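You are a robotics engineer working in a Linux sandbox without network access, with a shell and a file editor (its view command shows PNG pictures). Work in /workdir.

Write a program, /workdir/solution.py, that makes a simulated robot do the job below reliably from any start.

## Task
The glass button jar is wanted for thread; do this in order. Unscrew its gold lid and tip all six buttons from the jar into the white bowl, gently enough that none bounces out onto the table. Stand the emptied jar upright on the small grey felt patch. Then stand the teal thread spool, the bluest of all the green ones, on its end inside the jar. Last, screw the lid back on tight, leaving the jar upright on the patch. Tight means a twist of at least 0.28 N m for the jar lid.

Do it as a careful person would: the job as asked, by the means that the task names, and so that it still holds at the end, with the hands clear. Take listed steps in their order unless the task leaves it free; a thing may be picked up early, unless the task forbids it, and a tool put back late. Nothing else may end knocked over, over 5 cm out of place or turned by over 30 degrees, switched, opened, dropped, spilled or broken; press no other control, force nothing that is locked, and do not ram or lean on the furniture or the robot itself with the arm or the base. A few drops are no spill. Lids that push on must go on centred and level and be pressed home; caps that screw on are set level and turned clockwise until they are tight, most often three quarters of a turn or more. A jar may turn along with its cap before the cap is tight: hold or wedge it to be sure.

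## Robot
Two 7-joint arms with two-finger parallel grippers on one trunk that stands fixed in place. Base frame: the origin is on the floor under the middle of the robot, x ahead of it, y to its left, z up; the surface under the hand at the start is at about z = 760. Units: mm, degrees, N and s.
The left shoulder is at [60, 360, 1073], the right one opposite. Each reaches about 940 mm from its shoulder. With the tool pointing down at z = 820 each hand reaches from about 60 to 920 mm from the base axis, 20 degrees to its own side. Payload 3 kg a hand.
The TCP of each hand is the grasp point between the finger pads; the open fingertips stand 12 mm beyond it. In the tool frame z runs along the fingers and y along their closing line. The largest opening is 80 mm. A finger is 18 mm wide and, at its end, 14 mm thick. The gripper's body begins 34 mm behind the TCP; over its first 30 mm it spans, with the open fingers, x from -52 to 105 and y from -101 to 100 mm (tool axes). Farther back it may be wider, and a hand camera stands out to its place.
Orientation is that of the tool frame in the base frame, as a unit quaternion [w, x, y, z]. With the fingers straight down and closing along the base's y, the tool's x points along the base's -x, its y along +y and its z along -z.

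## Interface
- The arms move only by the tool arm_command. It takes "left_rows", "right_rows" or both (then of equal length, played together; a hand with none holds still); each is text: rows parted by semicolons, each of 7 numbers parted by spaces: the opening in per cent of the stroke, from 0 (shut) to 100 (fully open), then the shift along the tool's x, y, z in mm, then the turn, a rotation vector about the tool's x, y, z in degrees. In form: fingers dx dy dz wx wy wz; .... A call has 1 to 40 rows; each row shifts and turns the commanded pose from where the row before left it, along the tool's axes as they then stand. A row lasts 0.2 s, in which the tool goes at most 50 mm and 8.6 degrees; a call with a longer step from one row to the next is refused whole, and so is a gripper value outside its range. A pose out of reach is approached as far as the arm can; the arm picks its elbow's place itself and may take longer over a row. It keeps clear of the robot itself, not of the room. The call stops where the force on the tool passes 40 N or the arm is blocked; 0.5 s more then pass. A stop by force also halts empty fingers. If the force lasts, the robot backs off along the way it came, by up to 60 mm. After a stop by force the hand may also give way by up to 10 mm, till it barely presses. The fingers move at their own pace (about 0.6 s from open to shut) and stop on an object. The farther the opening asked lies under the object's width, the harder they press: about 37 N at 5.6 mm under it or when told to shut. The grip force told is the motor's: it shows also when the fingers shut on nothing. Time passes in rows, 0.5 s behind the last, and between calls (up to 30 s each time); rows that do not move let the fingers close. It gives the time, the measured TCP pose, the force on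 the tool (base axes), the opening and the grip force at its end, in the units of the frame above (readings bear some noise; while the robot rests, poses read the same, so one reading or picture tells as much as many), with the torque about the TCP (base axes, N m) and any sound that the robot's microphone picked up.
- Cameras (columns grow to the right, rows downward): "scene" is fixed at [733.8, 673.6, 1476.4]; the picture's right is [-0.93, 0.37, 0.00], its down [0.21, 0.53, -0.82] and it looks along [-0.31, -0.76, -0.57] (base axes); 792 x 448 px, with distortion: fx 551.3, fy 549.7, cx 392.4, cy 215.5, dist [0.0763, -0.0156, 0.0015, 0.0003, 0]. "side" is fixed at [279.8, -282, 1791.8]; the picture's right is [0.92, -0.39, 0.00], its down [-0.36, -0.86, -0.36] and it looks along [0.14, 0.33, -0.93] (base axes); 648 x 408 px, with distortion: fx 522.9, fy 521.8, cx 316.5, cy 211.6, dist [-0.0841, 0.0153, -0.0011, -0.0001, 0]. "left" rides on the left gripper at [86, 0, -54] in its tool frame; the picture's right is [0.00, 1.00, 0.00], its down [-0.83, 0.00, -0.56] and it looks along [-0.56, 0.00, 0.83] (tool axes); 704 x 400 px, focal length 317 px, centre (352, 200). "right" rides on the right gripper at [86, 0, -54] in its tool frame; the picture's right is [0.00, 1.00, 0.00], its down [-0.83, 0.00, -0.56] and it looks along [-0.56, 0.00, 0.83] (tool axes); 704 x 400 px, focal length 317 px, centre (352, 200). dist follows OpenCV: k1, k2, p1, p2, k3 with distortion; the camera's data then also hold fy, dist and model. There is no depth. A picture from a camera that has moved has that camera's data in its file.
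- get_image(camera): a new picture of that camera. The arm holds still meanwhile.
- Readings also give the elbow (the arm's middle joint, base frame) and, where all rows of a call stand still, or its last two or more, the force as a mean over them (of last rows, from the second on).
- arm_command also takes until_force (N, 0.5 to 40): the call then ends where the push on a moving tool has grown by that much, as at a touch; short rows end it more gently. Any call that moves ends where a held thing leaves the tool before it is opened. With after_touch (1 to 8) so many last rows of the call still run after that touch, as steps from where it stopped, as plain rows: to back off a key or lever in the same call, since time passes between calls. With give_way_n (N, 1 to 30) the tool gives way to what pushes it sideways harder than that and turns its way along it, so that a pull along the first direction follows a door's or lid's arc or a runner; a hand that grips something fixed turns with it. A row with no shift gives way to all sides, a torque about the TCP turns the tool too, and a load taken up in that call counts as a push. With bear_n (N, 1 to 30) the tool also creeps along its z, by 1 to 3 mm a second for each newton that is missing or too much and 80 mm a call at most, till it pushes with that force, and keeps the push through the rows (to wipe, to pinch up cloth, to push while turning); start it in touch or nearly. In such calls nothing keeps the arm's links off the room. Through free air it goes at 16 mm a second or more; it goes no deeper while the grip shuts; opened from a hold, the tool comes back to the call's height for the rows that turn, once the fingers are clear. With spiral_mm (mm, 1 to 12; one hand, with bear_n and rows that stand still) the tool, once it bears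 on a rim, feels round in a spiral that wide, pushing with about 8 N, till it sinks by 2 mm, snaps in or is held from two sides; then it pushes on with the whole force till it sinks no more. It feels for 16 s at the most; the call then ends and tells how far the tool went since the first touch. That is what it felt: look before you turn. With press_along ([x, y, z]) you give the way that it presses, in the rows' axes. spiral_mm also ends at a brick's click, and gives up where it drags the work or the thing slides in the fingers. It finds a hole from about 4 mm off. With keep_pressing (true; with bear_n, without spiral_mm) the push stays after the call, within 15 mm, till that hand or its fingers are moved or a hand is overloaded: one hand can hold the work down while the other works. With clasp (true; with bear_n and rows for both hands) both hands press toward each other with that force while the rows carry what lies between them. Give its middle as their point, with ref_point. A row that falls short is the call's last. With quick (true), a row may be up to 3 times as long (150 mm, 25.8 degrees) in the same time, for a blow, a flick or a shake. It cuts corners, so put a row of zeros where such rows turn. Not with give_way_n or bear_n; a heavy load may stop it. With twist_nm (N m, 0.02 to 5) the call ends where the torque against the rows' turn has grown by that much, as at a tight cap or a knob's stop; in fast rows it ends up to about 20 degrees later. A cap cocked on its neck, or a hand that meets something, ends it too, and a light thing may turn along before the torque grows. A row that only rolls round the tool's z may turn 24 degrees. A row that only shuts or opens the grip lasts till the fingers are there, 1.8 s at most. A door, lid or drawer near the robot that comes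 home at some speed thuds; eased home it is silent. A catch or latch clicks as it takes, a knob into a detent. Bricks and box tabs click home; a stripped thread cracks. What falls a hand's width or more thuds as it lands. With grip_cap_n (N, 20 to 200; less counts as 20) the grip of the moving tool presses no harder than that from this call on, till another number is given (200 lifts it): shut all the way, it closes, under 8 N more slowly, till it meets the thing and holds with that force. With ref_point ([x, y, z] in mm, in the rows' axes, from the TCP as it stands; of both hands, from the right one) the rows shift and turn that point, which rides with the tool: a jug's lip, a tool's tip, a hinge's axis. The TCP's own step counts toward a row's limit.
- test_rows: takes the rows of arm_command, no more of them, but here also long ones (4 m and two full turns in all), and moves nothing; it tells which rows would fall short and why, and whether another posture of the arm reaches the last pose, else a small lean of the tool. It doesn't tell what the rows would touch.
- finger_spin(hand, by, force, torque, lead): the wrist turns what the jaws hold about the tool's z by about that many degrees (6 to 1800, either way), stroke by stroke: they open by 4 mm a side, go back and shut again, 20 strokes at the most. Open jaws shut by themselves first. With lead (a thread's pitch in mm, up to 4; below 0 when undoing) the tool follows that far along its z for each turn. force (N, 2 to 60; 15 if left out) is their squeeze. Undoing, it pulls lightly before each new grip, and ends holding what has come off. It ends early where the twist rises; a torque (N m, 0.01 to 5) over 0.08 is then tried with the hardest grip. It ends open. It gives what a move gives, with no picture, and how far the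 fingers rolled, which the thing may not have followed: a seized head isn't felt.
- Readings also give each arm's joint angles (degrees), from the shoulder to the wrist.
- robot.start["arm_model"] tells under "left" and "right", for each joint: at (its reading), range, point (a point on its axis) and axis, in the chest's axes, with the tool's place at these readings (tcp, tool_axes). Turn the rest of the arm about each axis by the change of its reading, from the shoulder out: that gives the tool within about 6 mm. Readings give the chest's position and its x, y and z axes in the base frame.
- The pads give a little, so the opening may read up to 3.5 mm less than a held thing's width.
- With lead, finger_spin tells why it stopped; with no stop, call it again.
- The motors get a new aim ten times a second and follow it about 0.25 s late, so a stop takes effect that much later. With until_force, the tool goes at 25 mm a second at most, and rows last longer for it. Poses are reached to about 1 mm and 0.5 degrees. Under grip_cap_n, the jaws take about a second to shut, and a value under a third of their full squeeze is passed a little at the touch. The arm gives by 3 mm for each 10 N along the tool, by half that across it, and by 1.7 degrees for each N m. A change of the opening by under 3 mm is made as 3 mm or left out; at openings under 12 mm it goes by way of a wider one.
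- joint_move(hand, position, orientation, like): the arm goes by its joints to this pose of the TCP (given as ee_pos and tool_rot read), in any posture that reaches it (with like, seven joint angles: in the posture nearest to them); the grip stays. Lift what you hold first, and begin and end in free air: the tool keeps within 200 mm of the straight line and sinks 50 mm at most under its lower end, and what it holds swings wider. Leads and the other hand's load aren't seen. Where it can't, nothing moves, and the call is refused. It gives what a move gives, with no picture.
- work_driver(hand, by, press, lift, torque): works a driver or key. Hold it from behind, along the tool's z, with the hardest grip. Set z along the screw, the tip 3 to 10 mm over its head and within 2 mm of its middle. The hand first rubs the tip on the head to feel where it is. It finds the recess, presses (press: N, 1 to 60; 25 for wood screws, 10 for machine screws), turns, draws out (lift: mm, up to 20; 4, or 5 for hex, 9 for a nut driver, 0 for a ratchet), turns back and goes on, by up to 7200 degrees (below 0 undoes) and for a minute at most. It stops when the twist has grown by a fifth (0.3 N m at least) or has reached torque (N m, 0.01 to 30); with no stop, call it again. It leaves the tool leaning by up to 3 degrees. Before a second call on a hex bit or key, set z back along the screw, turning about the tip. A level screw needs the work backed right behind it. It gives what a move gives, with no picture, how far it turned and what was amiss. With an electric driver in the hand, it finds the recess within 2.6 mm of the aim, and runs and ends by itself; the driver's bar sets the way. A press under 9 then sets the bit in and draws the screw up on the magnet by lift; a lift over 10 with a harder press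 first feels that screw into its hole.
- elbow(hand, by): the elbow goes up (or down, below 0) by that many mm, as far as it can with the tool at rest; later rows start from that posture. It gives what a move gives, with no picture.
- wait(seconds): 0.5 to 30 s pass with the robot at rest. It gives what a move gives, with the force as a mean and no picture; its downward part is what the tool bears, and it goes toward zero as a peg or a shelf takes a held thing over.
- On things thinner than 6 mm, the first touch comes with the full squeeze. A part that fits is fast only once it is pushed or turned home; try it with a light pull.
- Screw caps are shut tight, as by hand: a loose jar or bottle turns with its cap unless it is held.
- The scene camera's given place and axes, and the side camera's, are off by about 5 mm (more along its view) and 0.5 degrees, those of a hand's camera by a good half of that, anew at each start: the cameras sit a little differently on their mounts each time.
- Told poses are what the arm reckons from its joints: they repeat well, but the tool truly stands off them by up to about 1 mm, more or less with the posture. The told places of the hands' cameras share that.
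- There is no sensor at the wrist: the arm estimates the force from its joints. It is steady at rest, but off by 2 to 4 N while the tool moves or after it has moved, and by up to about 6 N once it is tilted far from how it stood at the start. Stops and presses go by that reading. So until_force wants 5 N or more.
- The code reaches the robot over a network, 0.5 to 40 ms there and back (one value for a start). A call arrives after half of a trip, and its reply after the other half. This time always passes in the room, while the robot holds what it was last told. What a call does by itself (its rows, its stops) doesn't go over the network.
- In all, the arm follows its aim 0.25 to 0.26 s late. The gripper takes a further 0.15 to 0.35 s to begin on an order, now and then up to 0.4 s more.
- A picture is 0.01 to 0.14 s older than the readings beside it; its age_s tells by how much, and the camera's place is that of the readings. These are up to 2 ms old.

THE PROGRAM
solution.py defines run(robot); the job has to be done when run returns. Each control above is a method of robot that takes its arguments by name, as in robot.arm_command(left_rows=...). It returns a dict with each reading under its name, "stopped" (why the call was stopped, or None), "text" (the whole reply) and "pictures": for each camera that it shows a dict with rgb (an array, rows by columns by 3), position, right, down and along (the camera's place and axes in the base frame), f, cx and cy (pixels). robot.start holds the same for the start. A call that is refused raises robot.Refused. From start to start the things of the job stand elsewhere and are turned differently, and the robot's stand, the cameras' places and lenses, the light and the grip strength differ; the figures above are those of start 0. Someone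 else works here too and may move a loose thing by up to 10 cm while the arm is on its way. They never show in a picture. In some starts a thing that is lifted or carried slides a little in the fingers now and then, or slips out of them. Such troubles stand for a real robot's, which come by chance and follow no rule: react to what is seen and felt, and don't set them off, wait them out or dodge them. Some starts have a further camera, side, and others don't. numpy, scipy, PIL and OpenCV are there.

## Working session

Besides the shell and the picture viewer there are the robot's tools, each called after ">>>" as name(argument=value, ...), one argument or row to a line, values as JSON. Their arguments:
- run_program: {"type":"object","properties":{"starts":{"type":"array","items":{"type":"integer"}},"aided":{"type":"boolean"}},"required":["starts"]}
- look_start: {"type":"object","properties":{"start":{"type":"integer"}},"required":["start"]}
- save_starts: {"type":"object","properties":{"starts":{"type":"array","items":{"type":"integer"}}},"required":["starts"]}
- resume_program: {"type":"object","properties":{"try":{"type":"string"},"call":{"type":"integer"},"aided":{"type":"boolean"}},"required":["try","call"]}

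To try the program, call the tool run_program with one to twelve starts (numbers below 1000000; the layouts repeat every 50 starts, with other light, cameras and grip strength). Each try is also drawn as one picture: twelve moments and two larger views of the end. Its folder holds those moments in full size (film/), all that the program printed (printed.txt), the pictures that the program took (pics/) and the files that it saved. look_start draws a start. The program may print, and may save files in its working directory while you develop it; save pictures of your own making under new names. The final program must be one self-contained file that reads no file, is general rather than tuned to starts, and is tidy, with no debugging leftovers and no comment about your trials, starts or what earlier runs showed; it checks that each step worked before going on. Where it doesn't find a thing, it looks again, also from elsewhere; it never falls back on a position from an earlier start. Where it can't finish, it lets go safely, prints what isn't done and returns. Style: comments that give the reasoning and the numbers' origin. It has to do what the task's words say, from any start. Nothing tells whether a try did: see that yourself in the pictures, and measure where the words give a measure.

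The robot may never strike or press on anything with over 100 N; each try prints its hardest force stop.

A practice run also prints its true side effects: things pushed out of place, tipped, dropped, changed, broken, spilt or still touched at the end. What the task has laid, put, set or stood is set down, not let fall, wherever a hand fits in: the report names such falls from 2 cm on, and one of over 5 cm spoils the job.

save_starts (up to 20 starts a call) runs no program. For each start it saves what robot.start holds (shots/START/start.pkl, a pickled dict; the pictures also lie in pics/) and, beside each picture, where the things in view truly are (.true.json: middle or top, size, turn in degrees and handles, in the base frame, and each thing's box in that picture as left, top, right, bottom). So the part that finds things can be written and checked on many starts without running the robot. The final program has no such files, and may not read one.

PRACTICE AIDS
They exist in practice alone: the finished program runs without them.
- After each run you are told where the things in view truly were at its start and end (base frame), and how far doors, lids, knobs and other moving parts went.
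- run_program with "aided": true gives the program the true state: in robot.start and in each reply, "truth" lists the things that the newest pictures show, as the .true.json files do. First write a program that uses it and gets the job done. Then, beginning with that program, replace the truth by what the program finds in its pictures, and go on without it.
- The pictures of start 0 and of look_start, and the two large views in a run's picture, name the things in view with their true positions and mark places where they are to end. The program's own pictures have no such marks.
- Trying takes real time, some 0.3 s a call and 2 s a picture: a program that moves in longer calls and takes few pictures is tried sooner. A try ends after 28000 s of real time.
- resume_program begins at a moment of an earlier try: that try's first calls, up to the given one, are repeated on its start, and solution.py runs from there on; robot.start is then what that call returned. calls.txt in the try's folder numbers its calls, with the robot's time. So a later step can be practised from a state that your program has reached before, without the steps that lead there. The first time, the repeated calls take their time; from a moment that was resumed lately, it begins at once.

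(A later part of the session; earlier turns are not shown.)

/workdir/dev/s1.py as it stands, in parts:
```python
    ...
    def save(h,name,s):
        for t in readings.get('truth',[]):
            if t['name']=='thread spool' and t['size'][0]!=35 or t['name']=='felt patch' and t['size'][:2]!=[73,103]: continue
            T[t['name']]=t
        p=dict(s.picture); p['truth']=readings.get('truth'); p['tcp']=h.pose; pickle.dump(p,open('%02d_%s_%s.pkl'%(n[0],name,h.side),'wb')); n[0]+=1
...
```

View /workdir/runs/082_start308/film.png

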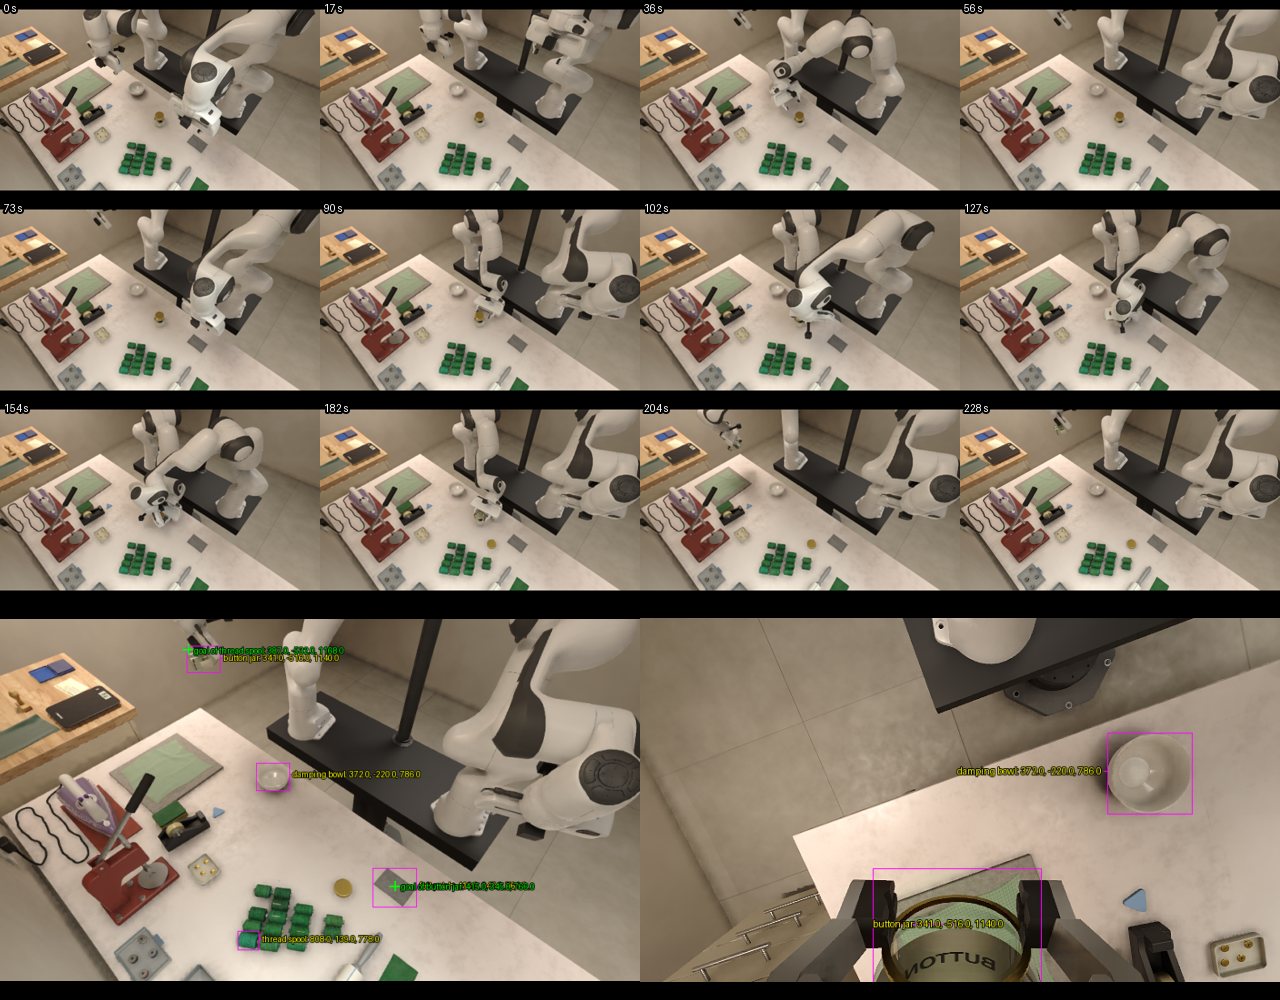

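View /workdir/runs/082_start311/film.png

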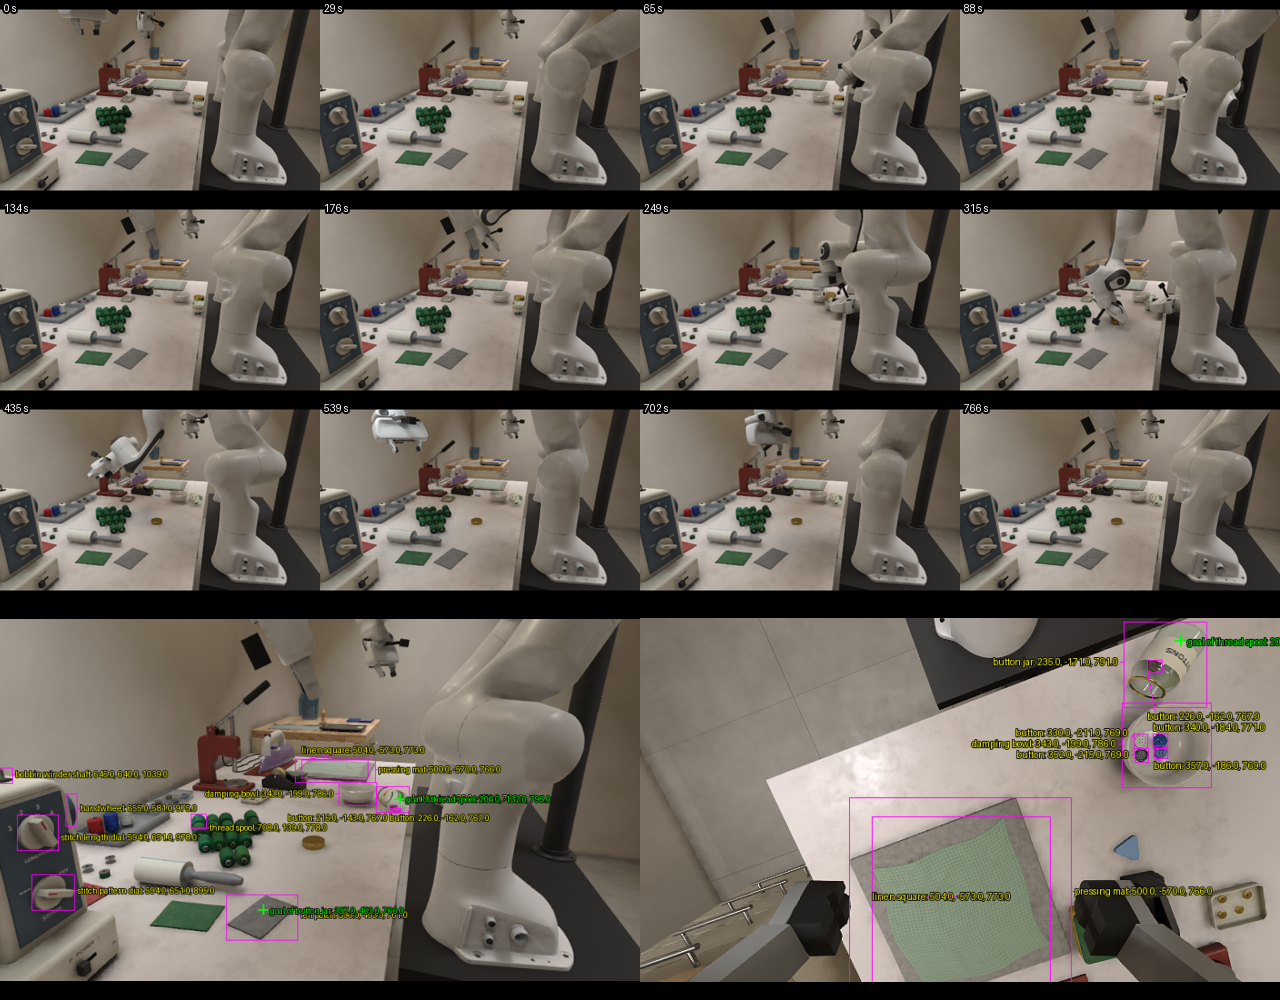

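```bash
cd /workdir && python3 - <<'E'
from PIL import Image, ImageDraw
fs=[('308','092_right'),('308','144_right'),('311','244_right'),('311','247_right'),('311','250_right'),('311','252_right'),('311','262_left'),('311','264_left')]
im=Image.new('RGB',(1408,1600))
for i,(s,f) in enumerate(fs):
    a=Image.open(f'runs/082_start{s}/pics/{f}.png').convert('RGB'); ImageDraw.Draw(a).text((3,3),s+' '+f,fill=(255,0,0))
    im.paste(a,((i%2)*704,(i//2)*400))
im.save('/tmp/m.png')
E
sed -n 200,225p runs/082_start311/calls.txt | tr '\n' '|'; echo; sed -n 1,282p src/c_hand.py
```

```text
200 310.4 s arm_command|201 314.5 s arm_command|202 315.6 s arm_command|203 316.8 s arm_command|204 318.6 s joint_move|205 320.3 s joint_move|206 322.1 s joint_move|207 323.2 s arm_command|208 323.2 s get_image|209 324.8 s test_rows|210 328.6 s arm_command|211 328.6 s get_image|212 331.6 s arm_command|213 331.6 s get_image|214 333.4 s arm_command|215 333.4 s get_image|216 339.7 s arm_command|217 341.2 s wait|218 342.5 s arm_command|219 344.2 s joint_move|220 346.0 s joint_move|221 347.8 s joint_move|222 350.4 s joint_move|223 352.1 s joint_move|224 352.1 s get_image|225 354.2 s joint_move|
# ---------------------------------------------------------------- one hand

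RANDOM = np.random.default_rng(0)   # proposes detours


def closeness(gap, margin):
    """Cost of coming nearer than margin: 0 outside it and 1 at contact."""
    return (1 - gap / margin).clip(0, 2.5) ** 2


class Hand:
    """Plans and makes the moves of one arm, and takes its pictures."""

    def __init__(self, robot, side, readings, world):
        self.robot, self.side, self.readings, self.world = robot, side, readings, world
        self.arm = Arm(robot.start, side)
        self.other = None
        out = np.sign(self.arm.shoulder[1])   # out of the way is high up and outside the shoulder
        self.rest_pose = pose((300, 500 * out, 1150), tool(20 * out, -25))
        self.cargo = None          # name of what is held,
        self.width = 0.0           # its width between the fingers,
        self.held = np.eye(4)      # its pose in the tool frame
        self.load = NO_LOAD        # and the balls that cover it
        self.grip = 100.0
        self.aim = self.pose   # rows count from the commanded pose, so it is tracked here
        self.mount = np.linalg.inv(self.pose) @ told_pose(robot.start["pictures"][side])
        self.correction = None   # the camera's true place in its told frame, once measured
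        self.gains = None        # its white balance

    def read(self, name):
        return np.array(self.readings[f"{self.side}_{name}"], float)

    @property
    def pose(self):
        return pose(self.read("ee_pos"), Rotation.from_quat(np.roll(self.read("tool_rot"), -1)).as_matrix())

    @property
    def q(self):
        return np.radians(self.read("joint angles"))

    def holds(self, width):
        """Whether the shut fingers rest on something this wide; pads give by up to 3.5 mm."""
        return width - 5 < self.read("opening") < width + 2.5

    @property
    def loaded(self):
        """Whether the cargo is still between the fingers, if only by its neck or its edge."""
        return self.cargo is not None and self.read("opening") > self.width / 2

    # ---- planning

    def strain(self, way, skip=(), other_q=None, paired=False, load=None):
        """Cost of each of n sequences of postures; infinite where one collides or meets a limit.

        With paired, the two grippers may come close: the caller has laid them out to fit.
        """
        centres, radii = self.arm.balls(way, self.load if load is None else load)
        link = np.append(LINK, np.full(len(radii) - len(LINK), 7))
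        things, height = self.world.things_gap(centres, skip), centres[..., 2] - TABLE
        things[..., BULK] -= 6           # the corners of the gripper's body stand out of its balls
        height[..., len(LINK):] += 5     # a load may rest on the table
        gap = np.minimum(things, height)
        gap[..., link == 0] = np.inf
        others, other_radii = self.other.arm.balls(self.other.q if other_q is None else other_q,
                                                   self.other.load)
        between = (cdist(centres.reshape(-1, 3), others) - other_radii).reshape(gap.shape + (-1,))
        if paired:
            between[..., link == 7, np.argmax(LINK == 7):] = np.inf
        # joint_move refuses to bring the two forearms nearer than about 70 mm.
        forearms = between[..., (link > 2) & (link < 7), :][..., np.flatnonzero((LINK > 2) & (LINK < 7))].min((1, 2, 3))
        # The robot keeps its arms clear of its own body; 20 mm more stay out of that rule's way.
        own = np.linalg.norm(centres[..., link >= 6, None, :] - centres[..., None, link <= 3, :], axis=-1)
        gap[..., link >= 6] = np.minimum(gap[..., link >= 6], (own - radii[link <= 3]).min(-1) - 20)
        gap = np.minimum(gap, between.min(-1) - 5).min(1) - radii
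        # The clutter map overstates what is there, so it makes a way dear but not impossible. Only
        # the fingers and small loads, which the caller places with more care, come close to it cheaply.
        clutter = self.world.clutter_gap(centres).min(1) - radii
        bulky = np.append(BULK, np.arange(len(LINK), len(link)) if self.cargo == "jar" else BULK[:0])
        bulk = np.minimum(clutter, things.min(1) - radii - 4)[:, bulky]
        clutter = clutter[:, link > 1]
        room = self.arm.room(way).min(1)
        cost = (4 * closeness(room, 25) + 12 * closeness(forearms - 60, 45) + 0.5 * closeness(gap, 40).sum(1)
                + 0.7 * closeness(clutter, 30).sum(1) + 5 * closeness(bulk, 12).max(1) + (way[..., 2] ** 2).max(1))
        return np.where((room > 3) & (gap.min(1) > 0), cost, np.inf)

    def rank(self, paths, from_here=False, bias=None, **context):
        """The tool paths that the arm can follow, best first, as (cost, index, postures).

        Each starts in the posture that suits it best, or with from_here in the present one.
        """
        paths = [densify([self.pose] * from_here + list(path), 45, 12) for path in paths]
        length = max(map(len, paths), default=0)
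        starts = [self.q[None] if from_here else self.arm.postures(path[0]) for path in paths]
        owner = np.repeat(np.arange(len(paths)), [len(s) for s in starts])
        if not len(owner):
            return []
        padded = np.array([path + path[-1:] * (length - len(path)) for path in paths])
        way, miss = self.arm.track(np.concatenate(starts), padded[owner])
        way, owner = way[miss < 8], owner[miss < 8]
        if not len(owner):
            return []
        judged = way[:, 1:] if from_here else way
        cost = np.concatenate([self.strain(part, **context)
                               for part in np.array_split(judged, 1 + judged[..., 0].size // 2000)])
        cost += 0.15 * abs(way[:, 0] - self.q).sum(1) + 0.1 * abs(np.diff(way, axis=1)).sum((1, 2))
        if bias is not None:
            cost += np.array(bias)[owner]
        best = {}
        for i in np.argsort(cost):
            if np.isfinite(cost[i]):
                best.setdefault(owner[i], (cost[i], owner[i], way[i]))
        return list(best.values())

    def route(self, goal):
        """Postures that lead to goal in straight joint moves: directly, by one detour, or none."""
        def legs(vias, n):
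            part = np.linspace(0, 1, n + 1)[1:, None]
            vias = vias[:, None]
            way = np.concatenate([self.q + part * (vias - self.q), vias + part * (goal - vias)], 1)
            return way[:, cramped * n // 3:]

        # An arm that stands too near a limit or a thing is let off for the first stretch.
        cramped = int(np.isinf(self.strain(self.q[None, None])[0]))
        middle = (self.q + goal) / 2
        n = int(np.degrees(abs(goal - self.q).max()) / 4) + 4
        ends = self.strain(np.array([[self.q, goal]]))[0]
        direct = self.strain(legs(middle[None], n))[0]
        if direct < min(ends, 10) + 1:
            return [goal]
        for spread in (0.35, 0.7, 1.1):
            vias = middle + spread * RANDOM.normal(size=(50, 7))
            vias[::2, 1] -= spread   # a shoulder drawn back lifts the whole arm
            vias = vias.clip(self.arm.low + 0.15, self.arm.high - 0.15)
            cost = np.concatenate([self.strain(legs(part, n + 10)) for part in np.array_split(vias, 5)])
            cost += 0.15 * (abs(vias - self.q) + abs(goal - vias) - abs(goal - self.q)).sum(1)
            if cost.min() < direct:
                return [vias[cost.argmin()], goal]
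            if np.isfinite(direct):
                return [goal]
        return []

    # ---- moving

    def note(self, reply):
        self.readings.update(reply)
        if "left the tool" in (reply["stopped"] or ""):   # only once the fingers rest does their opening tell
            self.readings.update(self.robot.wait(seconds=1))
        if reply["stopped"]:   # a stop makes the measured poses of both hands the commanded ones
            self.aim, self.other.aim = self.pose, self.other.pose
        return reply["stopped"]

    def try_travel(self, goal, T):
        """Go through free air to T in the posture goal, in hops short enough to keep to the route.

        Tells whether the arm got there.
        """
        hops = []
        for via in self.route(goal):
            last = hops[-1] if hops else self.q
            hops += list(np.linspace(last, via, int(np.degrees(abs(via - last).max()) / 50) + 2)[1:])
        missed = True
        for q in hops:
            before = self.q, self.pose
            # After a hop that the robot refused, the next one cuts a corner that has to be checked.
            if missed and q is not hops[0] and np.isinf(self.strain(np.linspace(self.q, q, 20)[None, 1:])[0]):
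                break
            try:
                stopped, missed = self.hop(q, T if q is hops[-1] else self.arm.tcp(q)), False
            except self.robot.Refused:
                stopped, missed = None, True
            if stopped:
                if "force" in stopped:   # something unseen is there: back off, and go round it from now on
                    self.world.add_clutter(self.arm.balls(self.q)[0][LINK >= 6])
                    self.hop(*before)
                raise Trouble(f"the {self.side} arm was stopped: {stopped}")
        # joint_move keeps the two hands farther apart than they need be; rows can go the last bit.
        if missed and abs(goal - self.q).max() < 1 and self.rank([[T]], from_here=True) and self.can_follow([T]):
            self.go(T, step=20)
            return True
        return not missed

    def hop(self, q, T):
        stopped = self.note(self.robot.joint_move(
            hand=self.side, position=T[:3, 3].tolist(), like=np.degrees(q).tolist(),
            orientation=np.roll(Rotation.from_matrix(T[:3, :3]).as_quat(), 1).tolist()))
        self.aim = self.pose
        return stopped

    def reach(self, paths, **context):
        """Go to the start of the best of these tool paths, and tell which one it is."""
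        for _, index, way in self.rank(paths, **context)[:6]:
            if self.try_travel(way[0], paths[index][0]):
                return index
        raise Trouble(f"the {self.side} arm cannot get there")

    def rows(self, poses):
        steps = [np.linalg.inv(a) @ b for a, b in zip(poses, poses[1:])]
        return "; ".join(" ".join(f"{x:.3f}" for x in (
            self.grip, *s[:3, 3], *Rotation.from_matrix(s[:3, :3]).as_rotvec(degrees=True))) for s in steps)

    def can_follow(self, path):
        """The robot's own verdict on a path; it picks the elbow's place, so it has the last word."""
        poses = densify([self.aim, *path], 60, 15)
        poses = [poses[i] for i in np.unique(np.linspace(0, len(poses) - 1, 41).round().astype(int))]
        return "fall short" not in self.robot.test_rows(**{f"{self.side}_rows": self.rows(poses)})["text"]

    def follow(self, path, step=30.0, twist=7.0, **options):
        """Run rows from the commanded pose through the path. Gives the reason of a stop, if any."""
        poses = densify([self.aim, *path], step, twist)
        for first in range(0, len(poses) - 1, 40):
            part = poses[first:first + 41]
            reply = self.robot.arm_command(**{f"{self.side}_rows": self.rows(part)}, **options)
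            self.aim = part[-1]
            if self.note(reply):
                return reply["stopped"]
            if "out of reach" in reply["text"]:
                self.aim = self.pose
                if np.linalg.norm(self.aim[:3, 3] - part[-1][:3, 3]) > 4:
                    raise Trouble(f"the {self.side} arm fell short")
        return None

    def go(self, *path, **options):
        """Rows in free air. They count from the measured pose, which cancels the arm's own error."""
        self.aim = self.pose
        stopped = self.follow(path, **options)
        if stopped:
            raise Trouble(f"the {self.side} hand was stopped: {stopped}")

    def shift(self, by, **options):
        self.go(moved(self.pose, by), **options)

    def feel(self, T, step=2.0, force=6.0):
        """Go slowly to T and tell whether something was touched first.

        The force reading wanders by 2 to 4 N in motion, so a touch needs more than that.
        """
        self.aim = self.pose
        return bool(self.follow([T], step=step, until_force=force))

    def fingers(self, opening):
        """Open to so many mm, or shut with 0."""
        self.grip = 100 * opening / 80
        if opening:
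            self.cargo, self.load = None, NO_LOAD
        self.follow([self.aim])

    def shut_on(self, width):
        """Shut the fingers on a thing this wide, in their smallest steps of 3 mm.

        At their own pace they would jolt it if it is off centre, enough to topple a spool in the jar.
        """
        openings = [*np.arange(self.read("opening") - 3.1, width - 3, -3.1), 0]
        rows = "; ".join(f"{100 * opening / 80:.2f} 0 0 0 0 0 0" for opening in openings)
        self.grip = 0.0
        self.note(self.robot.arm_command(**{f"{self.side}_rows": rows}))

    # ---- seeing

    def shoot(self):
        reply = self.robot.get_image(camera=self.side)
        self.readings.update({k: v for k, v in reply.items() if k != "pictures"})
        picture = reply["pictures"][self.side]
        if self.gains is None:   # the first picture is one of the open table
            self.gains = table_tint(picture)
        shot = Shot(picture, np.eye(4) if self.correction is None else self.correction, self.gains)
        shot.hide_gripper(self.pose, self.read("opening"), 4 if self.correction is None else 2)
        return shot

    def hide_load(self, shot):
        if self.cargo:
            corners = np.vstack([self.load[:, :3] + self.load[:, 3:] * d for d in (X, Y, Z, -X, -Y, -Z)])
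            shot.shown[shot.cover(corners @ self.pose[:3, :3].T + self.pose[:3, 3])] = 0

    def view(self, target, distance, heading, slant):
        """Tool pose from which the camera sees target, slant degrees off the vertical.

        The target lies 8 degrees above the picture's middle, away from the fingers.
        """
        sight = turn(Z, heading) @ turn(Y, -slant) @ -Z
        R = tool(heading, slant + 8 - angle_between(self.mount[:3, 2], Z))
        return pose(target - distance * sight - R @ self.mount[:3, 3], R)
```

View /tmp/m.png

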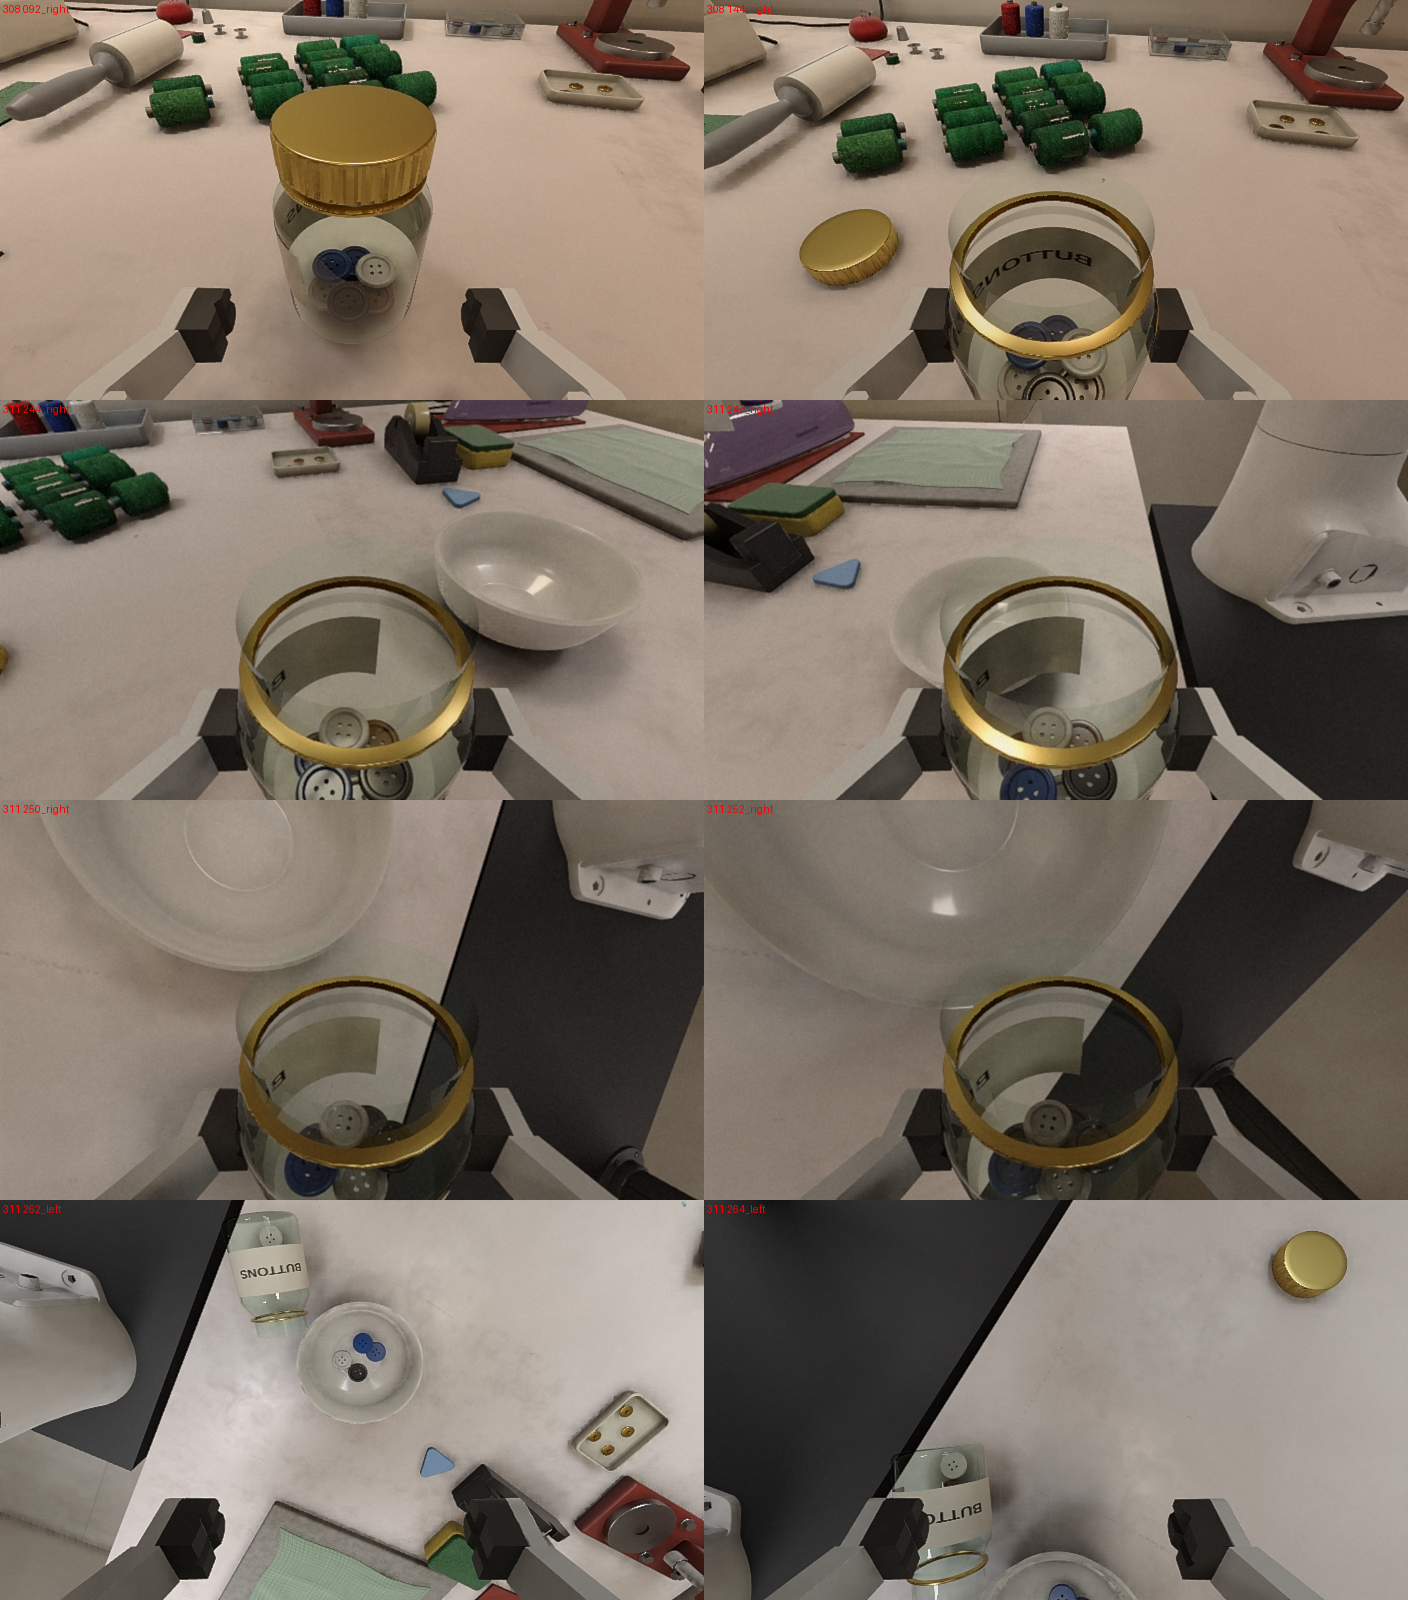

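```bash
cd /workdir && sed -n 1,160p src/f_job.py
```

```text
# ---------------------------------------------------------------- how things are held

def ball_ring(radius, z, size, count=6):
    return np.column_stack([circle(radius, z)[::60 // count], np.full(count, size)])


# Balls that cover what is carried, in its own frame.
JAR_BALLS = np.vstack([ball_ring(20, 15, 14), ball_ring(20, 38, 14), ball_ring(20, 60, 14), ball_ring(13, 86, 14)])
LID_BALLS = ball_ring(19, -7.5, 8)
SPOOL_BALLS = np.array([(0, 0, z, SPOOL_R) for z in (-12, 0, 12)], float)
PAD = np.array([0.0, 0.0, 2.0])   # middle of the pads, which run from -8 to 12 along the tool's z
PAD_CORNERS = np.array([(x, 0, z) for x in (-9, 9) for z in (-8, 12)], float)
# Angles, from the holder's line, between which the lid hand can swing without meeting the holder's
# camera. The shorter strokes are for places close to its shoulder.
OPENING = ((-40, 40), (-50, 10), (-50, -10))
CLOSING = tuple(ends[::-1] for ends in OPENING)
PITCH = 4.0      # mm that the lid rises in a full turn
TIGHT = 0.28     # N m, from the task
Hold = namedtuple("Hold", "cost holder heading postures ends")


def carried(T, balls):
    return np.column_stack([balls[:, :3] @ T[:3, :3].T + T[:3, 3], balls[:, 3]])


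def pads_at(point, R):
    return pose(point - R @ PAD, R)


def side_hold(jar, heading, back=0.0):
    """The holder's pose: camera on top, fingers on the straight part of the jar.

    Pitched down by 8 degrees at this height, the box under the gripper clears the table by 8 mm;
    6 mm short of the axis, the gripper's body clears the glass.
    """
    return pose(jar + 53 * Z - (6 + back) * toward(heading), tool(heading + 180, -82))


def side_approach(jar, heading):
    return [moved(side_hold(jar, heading, 75), 60 * Z), side_hold(jar, heading, 75), side_hold(jar, heading)]


def top_hold(top, heading, lean=25):
    """A hold on the lid or the neck. Leaning by 25 degrees, the hand clears the holder's camera."""
    return pads_at(top - Z, tool(heading, lean))


def stroke(top, heading, start, end, rise=0.0):
    """The lid hand's poses from one angle to another, counted from the holder's line."""
    parts = np.linspace(0, 1, int(abs(end - start) / 5) + 2)
    return [top_hold(top + s * rise * Z, heading + 180 + start + s * (end - start)) for s in parts]


def lid_work(top, heading, start, end):
    """The lid hand's way down beside the holder's camera and through one stroke."""
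    poses = stroke(top, heading, start, end)
    return [moved(poses[0], 80 * Z + 25 * toward(heading)), moved(poses[0], 35 * Z), *poses[::3], poses[-1]]


def spool_hold(centre, top, at=SPOOL_L / 2 - 1, lean=30):
    """A hold on the lying spool, so far from its centre toward the end that top points to.

    The steeper the lean, the higher the hold, or the box on the hand meets other spools.
    """
    return pads_at(centre + at * top + (4 + max(0, lean - 30) / 2) * Z, tool(heading_of(top), -lean))


def pouring(bowl, heading, roll, held):
    """Tool poses, 10 degrees apart, that tip the jar toward heading with its lip low over the bowl.

    held is the jar's pose in the tool frame, and roll is how far the fingers point off the heading.
    Buttons slide from about 100 degrees on, but the shoulder, 33 degrees flatter than the wall, can
    hold them up to 155; so the poses go on to 170.
    """
    held = held @ pose(np.zeros(3), turn(Z, heading_of(held[2, :3])))
    balls = np.vstack([JAR_BALLS, carried(np.linalg.inv(held), BALLS[LINK == 7, 1:])])
    jars, lifts = [], []
    for tilt in range(0, 171, 10):
        tip = turn(Z, heading) @ turn(Y, tilt)
        # The jar starts beside the bowl. Buttons fly on for 2 to 6 cm, so the lip stays short of the middle.
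        lip = bowl - np.interp(tilt, (0, 90, 140, 170), (100, 22, 22, 10)) * toward(heading)
        jars.append(pose(lip - tip @ (21, 0, JAR_H), tip @ turn(Z, roll)))
        x, y, z, size = carried(jars[-1], balls).T
        over = (np.hypot(x - bowl[0], y - bowl[1]) - BOWL_R + 3).clip(-50)
        rim = BOWL_H + np.sqrt(((size + 10) ** 2 - over ** 2).clip(0))
        floor = np.where(abs(over) < size + 10, np.maximum(rim, size), size + np.where(over < 0, 25, 12))
        # Upright, it is carried just higher than the rim: from there its camera sees the whole bowl.
        lifts.append(max((TABLE + floor - z).max(), np.interp(tilt, (0, 100), (JAR_H + BOWL_H + 10, 42))))
    # Smoothed upward, so that the jar does not bob.
    lifts = ndimage.uniform_filter1d(ndimage.maximum_filter1d(lifts, 3), 3)
    return [moved(jar, lift * Z) @ np.linalg.inv(held) for jar, lift in zip(jars, lifts)]


def laying_over(jar, heading, held):
    """Tool poses that lay the jar over toward heading, low above the table.

    It goes 10 degrees past level, so that a spool wedged between wall and floor comes free.
    """
    balls = np.vstack([JAR_BALLS, carried(np.linalg.inv(held), BALLS[LINK == 7, 1:])])
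    middle, poses = jar[:3, 3] + JAR_H / 2 * Z, []
    for tilt in range(0, 101, 10):
        T = pose(middle, turn(toward(heading + 90), tilt)) @ pose(-middle) @ jar
        _, _, z, size = carried(T, balls).T
        poses.append(moved(T, max(0, (TABLE + 18 + size - z).max()) * Z) @ np.linalg.inv(held))
    return poses


def upright(held, R, origin):
    """Tool pose near the orientation R that has the held thing upright, its origin at origin."""
    R = swing(R @ held[:3, 2], Z) @ R
    return pose(origin - R @ held[:3, 3], R)


# ---------------------------------------------------------------- the job

class Job:
    def __init__(self, robot):
        self.world = World()
        readings = dict(robot.start)
        self.left, self.right = (Hand(robot, side, readings, self.world) for side in ("left", "right"))
        self.left.other, self.right.other = self.right, self.left
        self.worker, self.holder = self.left, self.right
        self.jar = self.bowl = self.felt = self.lid = self.spool = None
        self.capped = self.tight = True
        self.jolted = False   # whether the jar has slipped from the fingers since the spool was last seen
        self.shot = None   # the picture in which a thing was last located
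        self.divide = None  # blueness that parts the teal thread from the other greens in this light
        self.hold = None   # how the holder has the jar, as long as that stands
        self.tried = []    # places where work on the lid was begun
        self.missed = []   # directions from which the fingers have not got hold of the spool
        self.flaws = []    # what went amiss and cannot be mended
        self.blind = {}    # for each thing, camera places from which it was last looked for in vain

    # ---- looking

    def rest(self, hand):
        if np.linalg.norm(hand.pose[:3, 3] - hand.rest_pose[:3, 3]) > 20:
            hand.reach([[hand.rest_pose]])

    def survey(self):
        """Look the table over with both cameras: where the job's things are, and what else is there."""
        pairs = []
        # Straight down, then ahead, then from high enough to see the tops of tall things.
        for x, z, lean in ((380, 1160, -19), (450, 1160, 0), (330, 1340, 10)):
            for hand, y in ((self.left, 260), (self.right, -260)):
                hand.fingers(80)
                hand.go(pose((x, y, z), tool(0, lean)), step=45)
                first = hand.shoot()
                hand.shift(45 * Y)
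                pairs.append((first, hand.shoot()))
        views = [(shot, shot.hit(shot.centre, TABLE)) for shot, _ in pairs]
        lids = [find_lid(shot, TABLE + LID_TOP, middle, 480, CAPPED_SHAPE) for shot, middle in views[:4]]
        lid = next((T[:3, 3] for T in lids if T is not None), None)
        bowl, felt = (max((find(shot, middle, 480) for shot, middle in views[:2]), key=lambda f: f[1])[0]
                      for find in (find_bowl, find_felt))
        spool, self.divide = teal_among_greens(views)

        # The near looks need the clutter, and the clutter map needs the job's things taken out.
        heights, bare = clutter_map(pairs)
        seen = [p for p in (lid, spool) + tuple(T[:3, 3] for T in (bowl, felt) if T is not None) if p is not None]
```

```bash
cd /workdir && sed -n 248,600p src/f_job.py
```

```text
        T = find_lid(shot, base + LID_TOP, near, reach, CAPPED_SHAPE, (5, 5, 3, 0.01, 0.01, 0.01))
        if T is not None and abs(T[2, 3] - base - LID_TOP) < 15:
            self.capped = True
            return moved(T, -LID_TOP * Z)
        T = find_ring(shot, base, near, reach, (5, 5, 1, 0.01, 0.01, 0.01))
        self.capped &= T is None
        return T

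    def see_jar(self, hand=None):
        self.set_jar(self.locate("jar", self.jar_in, self.jar, TABLE + LID_TOP, 170, hand)[:3, 3])

    def see_bowl(self):
        self.set_bowl(self.locate("bowl", lambda *view: find_bowl(*view)[0], self.bowl, TABLE + BOWL_H, 300)[:3, 3])

    def set_bowl(self, p):
        self.bowl = p
        self.world.things["bowl"] = (p, BOWL_R, BOWL_H)

    def see_felt(self):
        def round_the_jar(shot, near, reach):
            if "jar" in self.world.things:
                shot.shown[shot.cover(JAR_SHAPE + self.jar)] = 0
            jar = self.holder.pose[:3, 3] if self.holder.cargo else self.jar
            return find_felt(shot, near, reach, jar, self.felt)[0]

        guess, directions = None if self.felt is None else self.felt[:3, 3], {}
        if self.on_felt(self.jar, -20):   # with the jar on it, most of it shows from beside a long edge
            along = heading_of(self.felt[:3, 0])
            directions = dict(headings=[along + a for a in (60, 90, 120, 240, 270, 300)], slants=(25, -25, 12, -12))
        self.felt = self.locate("felt", round_the_jar, guess, TABLE, 290, **directions)

    def see_lid(self):
        def lying(shot, near, reach):
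            T = find_lid(shot, TABLE + LID_H, near, reach, slack=(5, 5, 2, 0.01, 0.01, 0.01))
            return T if T is not None and abs(T[2, 3] - TABLE - LID_H) < 8 else None

        self.set_lid(self.locate("lid", lying, self.lid, TABLE + LID_H, 190)[:3, 3])

    def set_lid(self, p):
        self.lid = at_height(p, TABLE + LID_H + FELT_H * self.on_felt(p))
        self.world.things["lid"] = (self.lid - LID_H * Z, LID_R, LID_H)

    def see_spool(self):
        guess = None if self.spool is None else self.spool[:3, 3]
        find = partial(find_spool, divide=self.divide)
        self.set_spool(self.locate("teal spool", find, guess, TABLE + SPOOL_R, 200))

    def set_spool(self, T):
        self.spool = T
        self.world.things["spool"] = (at_height(T[:3, 3], TABLE), 30, 2 * (T[2, 3] - TABLE))

    def free_spots(self, near, radius, count=8):
        """Places on the bare table with so much room round them, the nearest first."""
        points = grid_points()
        room = self.world.bare.copy()
        for foot, size, _ in [*self.world.things.values(), (self.felt[:3, 3], 75, 0)]:
            room = np.minimum(room, apart(points, foot) - size)
        points = points[room > radius]
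        spots = []
        while len(points) and len(spots) < count:
            spots.append(points[apart(points, near).argmin()])
            points = points[apart(points, spots[-1]) > 60]
        return spots

    # ---- carrying

    def take(self, hand, name, T, balls, width):
        """Shut the fingers on a thing at the pose T, and from now on plan with it in the hand."""
        hand.shut_on(width)
        if not hand.holds(width):
            raise Trouble(f"the {name} is not in the fingers")
        hand.held = np.linalg.inv(hand.pose) @ T
        hand.held[1, 3] = 0   # the fingers have centred it between them
        hand.load, hand.width, hand.cargo = carried(hand.held, balls), width, name
        self.world.things.pop(name, None)

    def descend(self, hand, T, spare=1.0):
        """Feel down onto a hold. Something in the way ends that well short of it."""
        if hand.feel(T, step=4) and np.linalg.norm(hand.pose[:3, 3] - T[:3, 3]) > spare:
            raise Trouble(f"the {hand.side} hand met something")
        if np.linalg.norm(hand.pose[:3, 3] - T[:3, 3]) < 4 and spare <= 1:
            hand.go(T)

    def set_down(self, hand, T):
        """Lower what the hand holds until it rests, at about the tool pose T, and let go."""
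        above = np.clip(hand.pose[2, 3] - T[2, 3], 5, 15)
        hand.go(moved(T, above * Z), step=above)
        if not hand.feel(moved(T, -15 * Z), step=1, force=5):
            raise Trouble(f"the {hand.cargo} found nothing to stand on")
        where = hand.pose @ hand.held
        {"jar": self.set_jar, "lid": self.set_lid}.get(hand.cargo, lambda p: self.set_spool(where))(where[:3, 3])
        hand.fingers(min(80, hand.width + 25))

    def level_paths(self, hand, goals):
        """Ways to each goal that keep the jar upright: up, over and round, down; each with a cost.

        The jar may slide or slip out on the way, so it is best kept low and not over the bowl.
        """
        here, paths = hand.pose, []
        for goal in goals:
            spin = (heading_of(goal[:3, 1]) - heading_of(here[:3, 1]) + 180) % 360 - 180
            line = np.linspace(here[:3, 3], goal[:3, 3], 31)
            routes = [(line[15], lift, lift / 30) for lift in (0, 45, 95)]
            if apart(line, self.bowl).min() < BOWL_R + JAR_R:
                aside = 180 * toward(heading_of(line[-1] - line[0]) + 90)
                routes = [(line[15], 70, 5)] + [(self.bowl + side * aside, lift, 0.5 + lift / 30)
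                                                for side in (1, -1) for lift in (0, 45)]
            for via, lift, cost in routes:
                z = line[:, 2].min() + lift
                start, end = (moved(T, max(0, z - T[2, 3]) * Z) for T in (here, goal))
                for angle in (spin, spin - 360 * np.sign(spin)) if abs(spin) > 120 else (spin,):
                    middle = pose(at_height(via, z), turn(Z, angle / 2) @ here[:3, :3])
                    paths.append((cost, [start, middle, end, goal]))
        return paths

    def carry_jar(self, hand, places):
        """Carry the jar upright and low to the handiest of these places, and stand it there."""
        R = hand.pose[:3, :3]
        stands = [upright(hand.held, turn(Z, a) @ R, p) for p in places for a in range(-180, 180, 15)]
        if not stands:
            return False
        costs, paths = zip(*self.level_paths(hand, [moved(T, 22 * Z) for T in stands]))
        whole = [path + [moved(path[-1], -22 * Z)] for path in paths]
        for _, i, _ in hand.rank(whole, True, costs)[:12]:
            path, goal = paths[i], paths[i][-1]
            if hand.can_follow(whole[i]):
                place = (goal @ hand.held)[:3, 3] - 22 * Z
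                hand.go(*path, step=18, twist=5)
                if hand is self.holder:
                    self.see_jar_in_hand()
                self.set_down(hand, upright(hand.held, goal[:3, :3], place))
                return True
        return False

    # ---- the jar

    def holds(self, jar, strokes):
        """Ways to hold the jar from the side, best first, that leave room for one of the strokes.

        Close to the left shoulder that arm is too folded to close the jar; the hands then change
        parts. A cost over 11 means joints within a few degrees of their limits.
        """
        headings, holds = range(-180, 180, 10), []
        for holder in (self.right, self.left) if strokes is CLOSING else (self.holder,):
            worker = holder.other
            parked = worker.rank([[worker.rest_pose]], skip=("jar",))
            for cost, i, way in holder.rank([side_approach(jar, h) for h in headings], skip=("jar",),
                                            other_q=parked[0][2][0] if parked else None)[:14]:
                if way[-1][3] < np.radians(42):   # within 6 mm of full stretch the hand swerves into the jar
                    continue
                work = worker.rank([lid_work(jar + LID_TOP * Z, headings[i], *ends) for ends in strokes],
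                                   bias=(0, 2.5, 4.5), skip=("jar",), other_q=way[-1], paired=True)
                holds += [Hold(cost + more, holder, headings[i], way, strokes[k]) for more, k, _ in work[:1]]
                if not strokes:
                    holds.append(Hold(cost, holder, headings[i], way, None))
            if any(hold.cost < 7 for hold in holds):
                break
        return sorted((hold for hold in holds if hold.cost < 11 or not strokes), key=lambda hold: hold.cost)

    def plan_hold(self, strokes):
        """Look at the jar and give the ways to hold it.

        If there are none, or the lid has twice given trouble in this place, it is moved first.
        """
        self.rest(self.holder)
        self.see_jar()
        holds = self.holds(self.jar, strokes)
        if not holds or sum(apart(p, self.jar) < 30 for p, kind in self.tried if strokes and kind is strokes) > 1:
            self.shift_jar(self.workplaces(self.jar, strokes))
            self.see_jar()
            holds = self.holds(self.jar, strokes)
        if not holds:
            raise Trouble("the jar cannot be held")
        self.tried.append((self.jar, strokes))
        self.worker, self.holder = holds[0].holder.other, holds[0].holder
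        return [hold for hold in holds if hold.holder is self.holder]

    def hold_jar(self, holds):
        """Take the standing jar from the side."""
        holder = self.holder
        holder.fingers(80)
        for hold in holds[:4]:
            path = side_approach(self.jar, hold.heading)
            if holder.try_travel(hold.postures[0], path[0]) and holder.can_follow(path[1:]):
                break
        else:
            raise Trouble("the jar cannot be held")
        # The open fingers have 8 mm to spare on each side, so look once more at each stage.
        for back in (75, 40, 0):
            T = self.jar_in(holder.shoot(), self.jar, 60)
            if T is None or apart(T[:3, 3], self.jar) > 30:
                raise Trouble("the jar is no longer where it was")
            self.set_jar(T[:3, 3])
            if back and holder.feel(side_hold(self.jar, hold.heading, back), step=5, force=10):
                raise Trouble(f"the {holder.side} hand met something on the table")
        self.hold = hold
        self.descend(holder, side_hold(self.jar, hold.heading))
        self.take(holder, "jar", pose(self.jar), JAR_BALLS, 2 * JAR_R)
        self.jar = at_height((holder.pose @ holder.held)[:3, 3], self.jar[2])

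    def release_jar(self):
        """Open the holder and draw it back the way it came, or upward if the arm has no room for that."""
        holder = self.holder
        if holder.cargo and self.hold:
            self.set_jar(self.jar)
        holder.fingers(80)
        self.hold = None
        back = unit(at_height(-holder.pose[:3, 2], 0))
        paths = [[moved(holder.pose, d * back + 3 * Z), moved(holder.pose, d * back + up * Z)]
                 for d, up in ((75, 60), (45, 80), (5, 90))]
        first, last = next(filter(holder.can_follow, paths), paths[-1])
        # A stretched arm swerves by 15 mm if it sets off briskly, and would brush the jar.
        shift = (first - holder.pose)[:3, 3]
        holder.go(*(moved(holder.pose, s * s * shift) for s in np.linspace(0, 1, 30)[1:]), last, step=15)

    def see_jar_in_hand(self):
        """A carried jar may have slid or swung in the fingers; the ring on its neck shows that."""
        holder = self.holder
        shot = holder.shoot()
        T = find_held_ring(shot, holder.pose, holder.pose @ holder.held)
        if not holder.loaded:
            raise Trouble("the jar slipped out")
        if T is not None:
            holder.held = np.linalg.inv(holder.pose) @ T
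            holder.load = carried(holder.held, JAR_BALLS)
        return shot

    def jar_is_firm(self):
        """Whether the pads are on the straight glass, which ends 66 mm up, and reach as far as its axis.

        Anywhere else their squeeze drives the jar further out of them.
        """
        tcp = np.linalg.inv(self.holder.held)[:3, 3]
        return tcp[2] < 64 and apart(tcp, (0, 0)) < 12.5

    def lift_jar(self):
        """Lift the held jar clear of the table, and make sure that it has come along."""
        holder = self.holder
        self.hold = None
        holder.shift(22 * Z, step=8)
        self.see_jar_in_hand()
        if not self.jar_is_firm():
            self.stand_here(holder)
            raise Trouble("the jar slid in the fingers")

    def workplaces(self, near, strokes=()):
        """Free places where both hands can work on the jar, the easy ones near the given one first."""
        jar = self.world.things.pop("jar", None)
        between = at_height(self.left.arm.shoulder + self.right.arm.shoulder, TABLE) / 2 + 330 * X
        spots = self.free_spots((at_height(near, TABLE) + between) / 2, JAR_R + 40, 10)
        spots = [p for p in spots if apart(p, near) > 50]
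        costs = [(hold.cost + apart(p, near) / 100, p) for p in spots for hold in self.holds(p, strokes)[:1]]
        if jar:
            self.world.things["jar"] = jar
        return [p for _, p in sorted(costs, key=lambda c: c[0])[:3]]

    def shift_jar(self, places):
        """Move the jar with the worker, by its lid or neck, where the holder cannot do it."""
        worker = self.worker
        top = self.jar + (LID_TOP if self.capped else JAR_H + 0.5) * Z
        holds = [top_hold(top, h, lean) for h in range(-180, 180, 30) for lean in (25, 10)]
        paths = [[moved(T, 80 * Z), T] for T in holds]
        # Best is a hold from which the arm gets on to the first of the places as it is.
        paths += [[above, T, spun(moved(T, p - self.jar), p, a)]
                  for p in places[:1] for a in (-60, 0, 60) for above, T in paths]
        worker.fingers(80)
        T = paths[worker.reach(paths, skip=("jar",), bias=[20 * (len(path) < 3) for path in paths])][1]
        was, seen = self.jar, self.jar_in(worker.shoot(), self.jar, 60)
        if seen is None or apart(seen[:3, 3], was) > 15:
            raise Trouble("the jar is no longer where it was")
        self.set_jar(seen[:3, 3])
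        T = moved(T, self.jar - was)
        worker.go(moved(T, 30 * Z))
        self.descend(worker, T)
        self.take(worker, "jar", pose(self.jar), JAR_BALLS, 2 * LID_R if self.capped else 48)
        if places and apart(places[0], self.jar) < 45:   # so short a way needs only to clear the felt's edge
            worker.shift(7 * Z, step=3)
            self.set_down(worker, upright(worker.held, worker.pose[:3, :3], places[0]))
        else:
            worker.shift(22 * Z, step=8)
            if not self.carry_jar(worker, places):
                raise Trouble("the jar cannot be carried there")
        worker.shift(70 * Z)

    # ---- step 1: the lid comes off

    def lid_hand_over(self, hold):
        """Bring the worker over the jar, at the angle where its strokes begin.

        Gives the hold, with its strokes cut short if the robot finds no room for their last part.
        """
        work, (start, end) = partial(lid_work, self.jar + LID_TOP * Z, hold.heading), hold.ends
        self.worker.reach([work(start, end)], skip=("jar",), other_q=hold.postures[-1], paired=True)
        for length in range(abs(end - start), 30, -15):
            ends = start, start + length * (1 if end > start else -1)
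            if self.worker.can_follow(work(*ends)[1:]):
                return hold._replace(ends=ends)
        raise Trouble("the arm has no room to turn the lid here")

    def grip_lid(self, top):
        """Shut the worker's fingers on the lid of the held jar, and give its top's place as they feel it.

        Off centre, the two arms bend toward each other by just as much as they miss.
        """
        hands = (self.worker, self.holder)
        before = [hand.read("ee_pos") for hand in hands]
        self.take(self.worker, "lid", pose(top), LID_BALLS, 2 * LID_R)
        own, other = (hand.read("ee_pos") - p for hand, p in zip(hands, before))
        closing = unit(at_height(self.worker.pose[:3, 1], 0))
        return top + closing * np.clip((own - other) @ closing, -4, 4)

    def open_jar(self):
        worker, holder = self.worker, self.holder
        holds = self.plan_hold(OPENING)
        self.tight = False
        if not self.capped:   # the lid came off in an earlier attempt
            return self.see_lid()
        self.rest(worker)
        self.hold_jar(holds)
        holding = holder.aim
        worker.fingers(80)
        self.hold = self.lid_hand_over(self.hold)
        heading, (start, end) = self.hold.heading, self.hold.ends
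        seen = self.jar_in(worker.shoot(), self.jar, 20)
        if seen is None or not self.capped:
            raise Trouble("the lid was lost from sight")
        top = (at_height(seen[:3, 3], self.jar[2]) + self.jar) / 2 + LID_TOP * Z   # both cameras count alike
        first = stroke(top, heading, start, end)[0]
        worker.go(moved(first, 30 * Z))
        self.descend(worker, first, 3)
        rise = PITCH * (end - start) / 360
        for turned in range(end - start, 900, end - start):
            top = self.grip_lid(top)
            poses = stroke(top, heading, start, end, rise)
            if worker.follow(poses[1:], twist=5):
                raise Trouble("the lid would not turn")
            # The thread is a little over three quarters of a turn long: from there on, try a light pull.
            top = top + rise * (turned < 360) * Z
            if turned > 340:
                if not worker.feel(moved(poses[-1], 14 * Z), step=1.5, force=7):
                    break
                worker.follow(poses[-1:], step=2)
                holder.follow([holding])   # the stop has left it where the pull took it
            worker.fingers(70)
            worker.go(*stroke(top, heading, end, start), twist=8)
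        else:
            raise Trouble("the lid does not come off")
        self.capped, self.lid = False, top
        worker.go(moved(worker.pose, 20 * Z), moved(worker.pose, 30 * Z + 45 * toward(heading)), step=15)
        self.put_aside(worker, self.lid_spots())

    def lid_spots(self):
        """Free places for the lid, the handy ones first.
```

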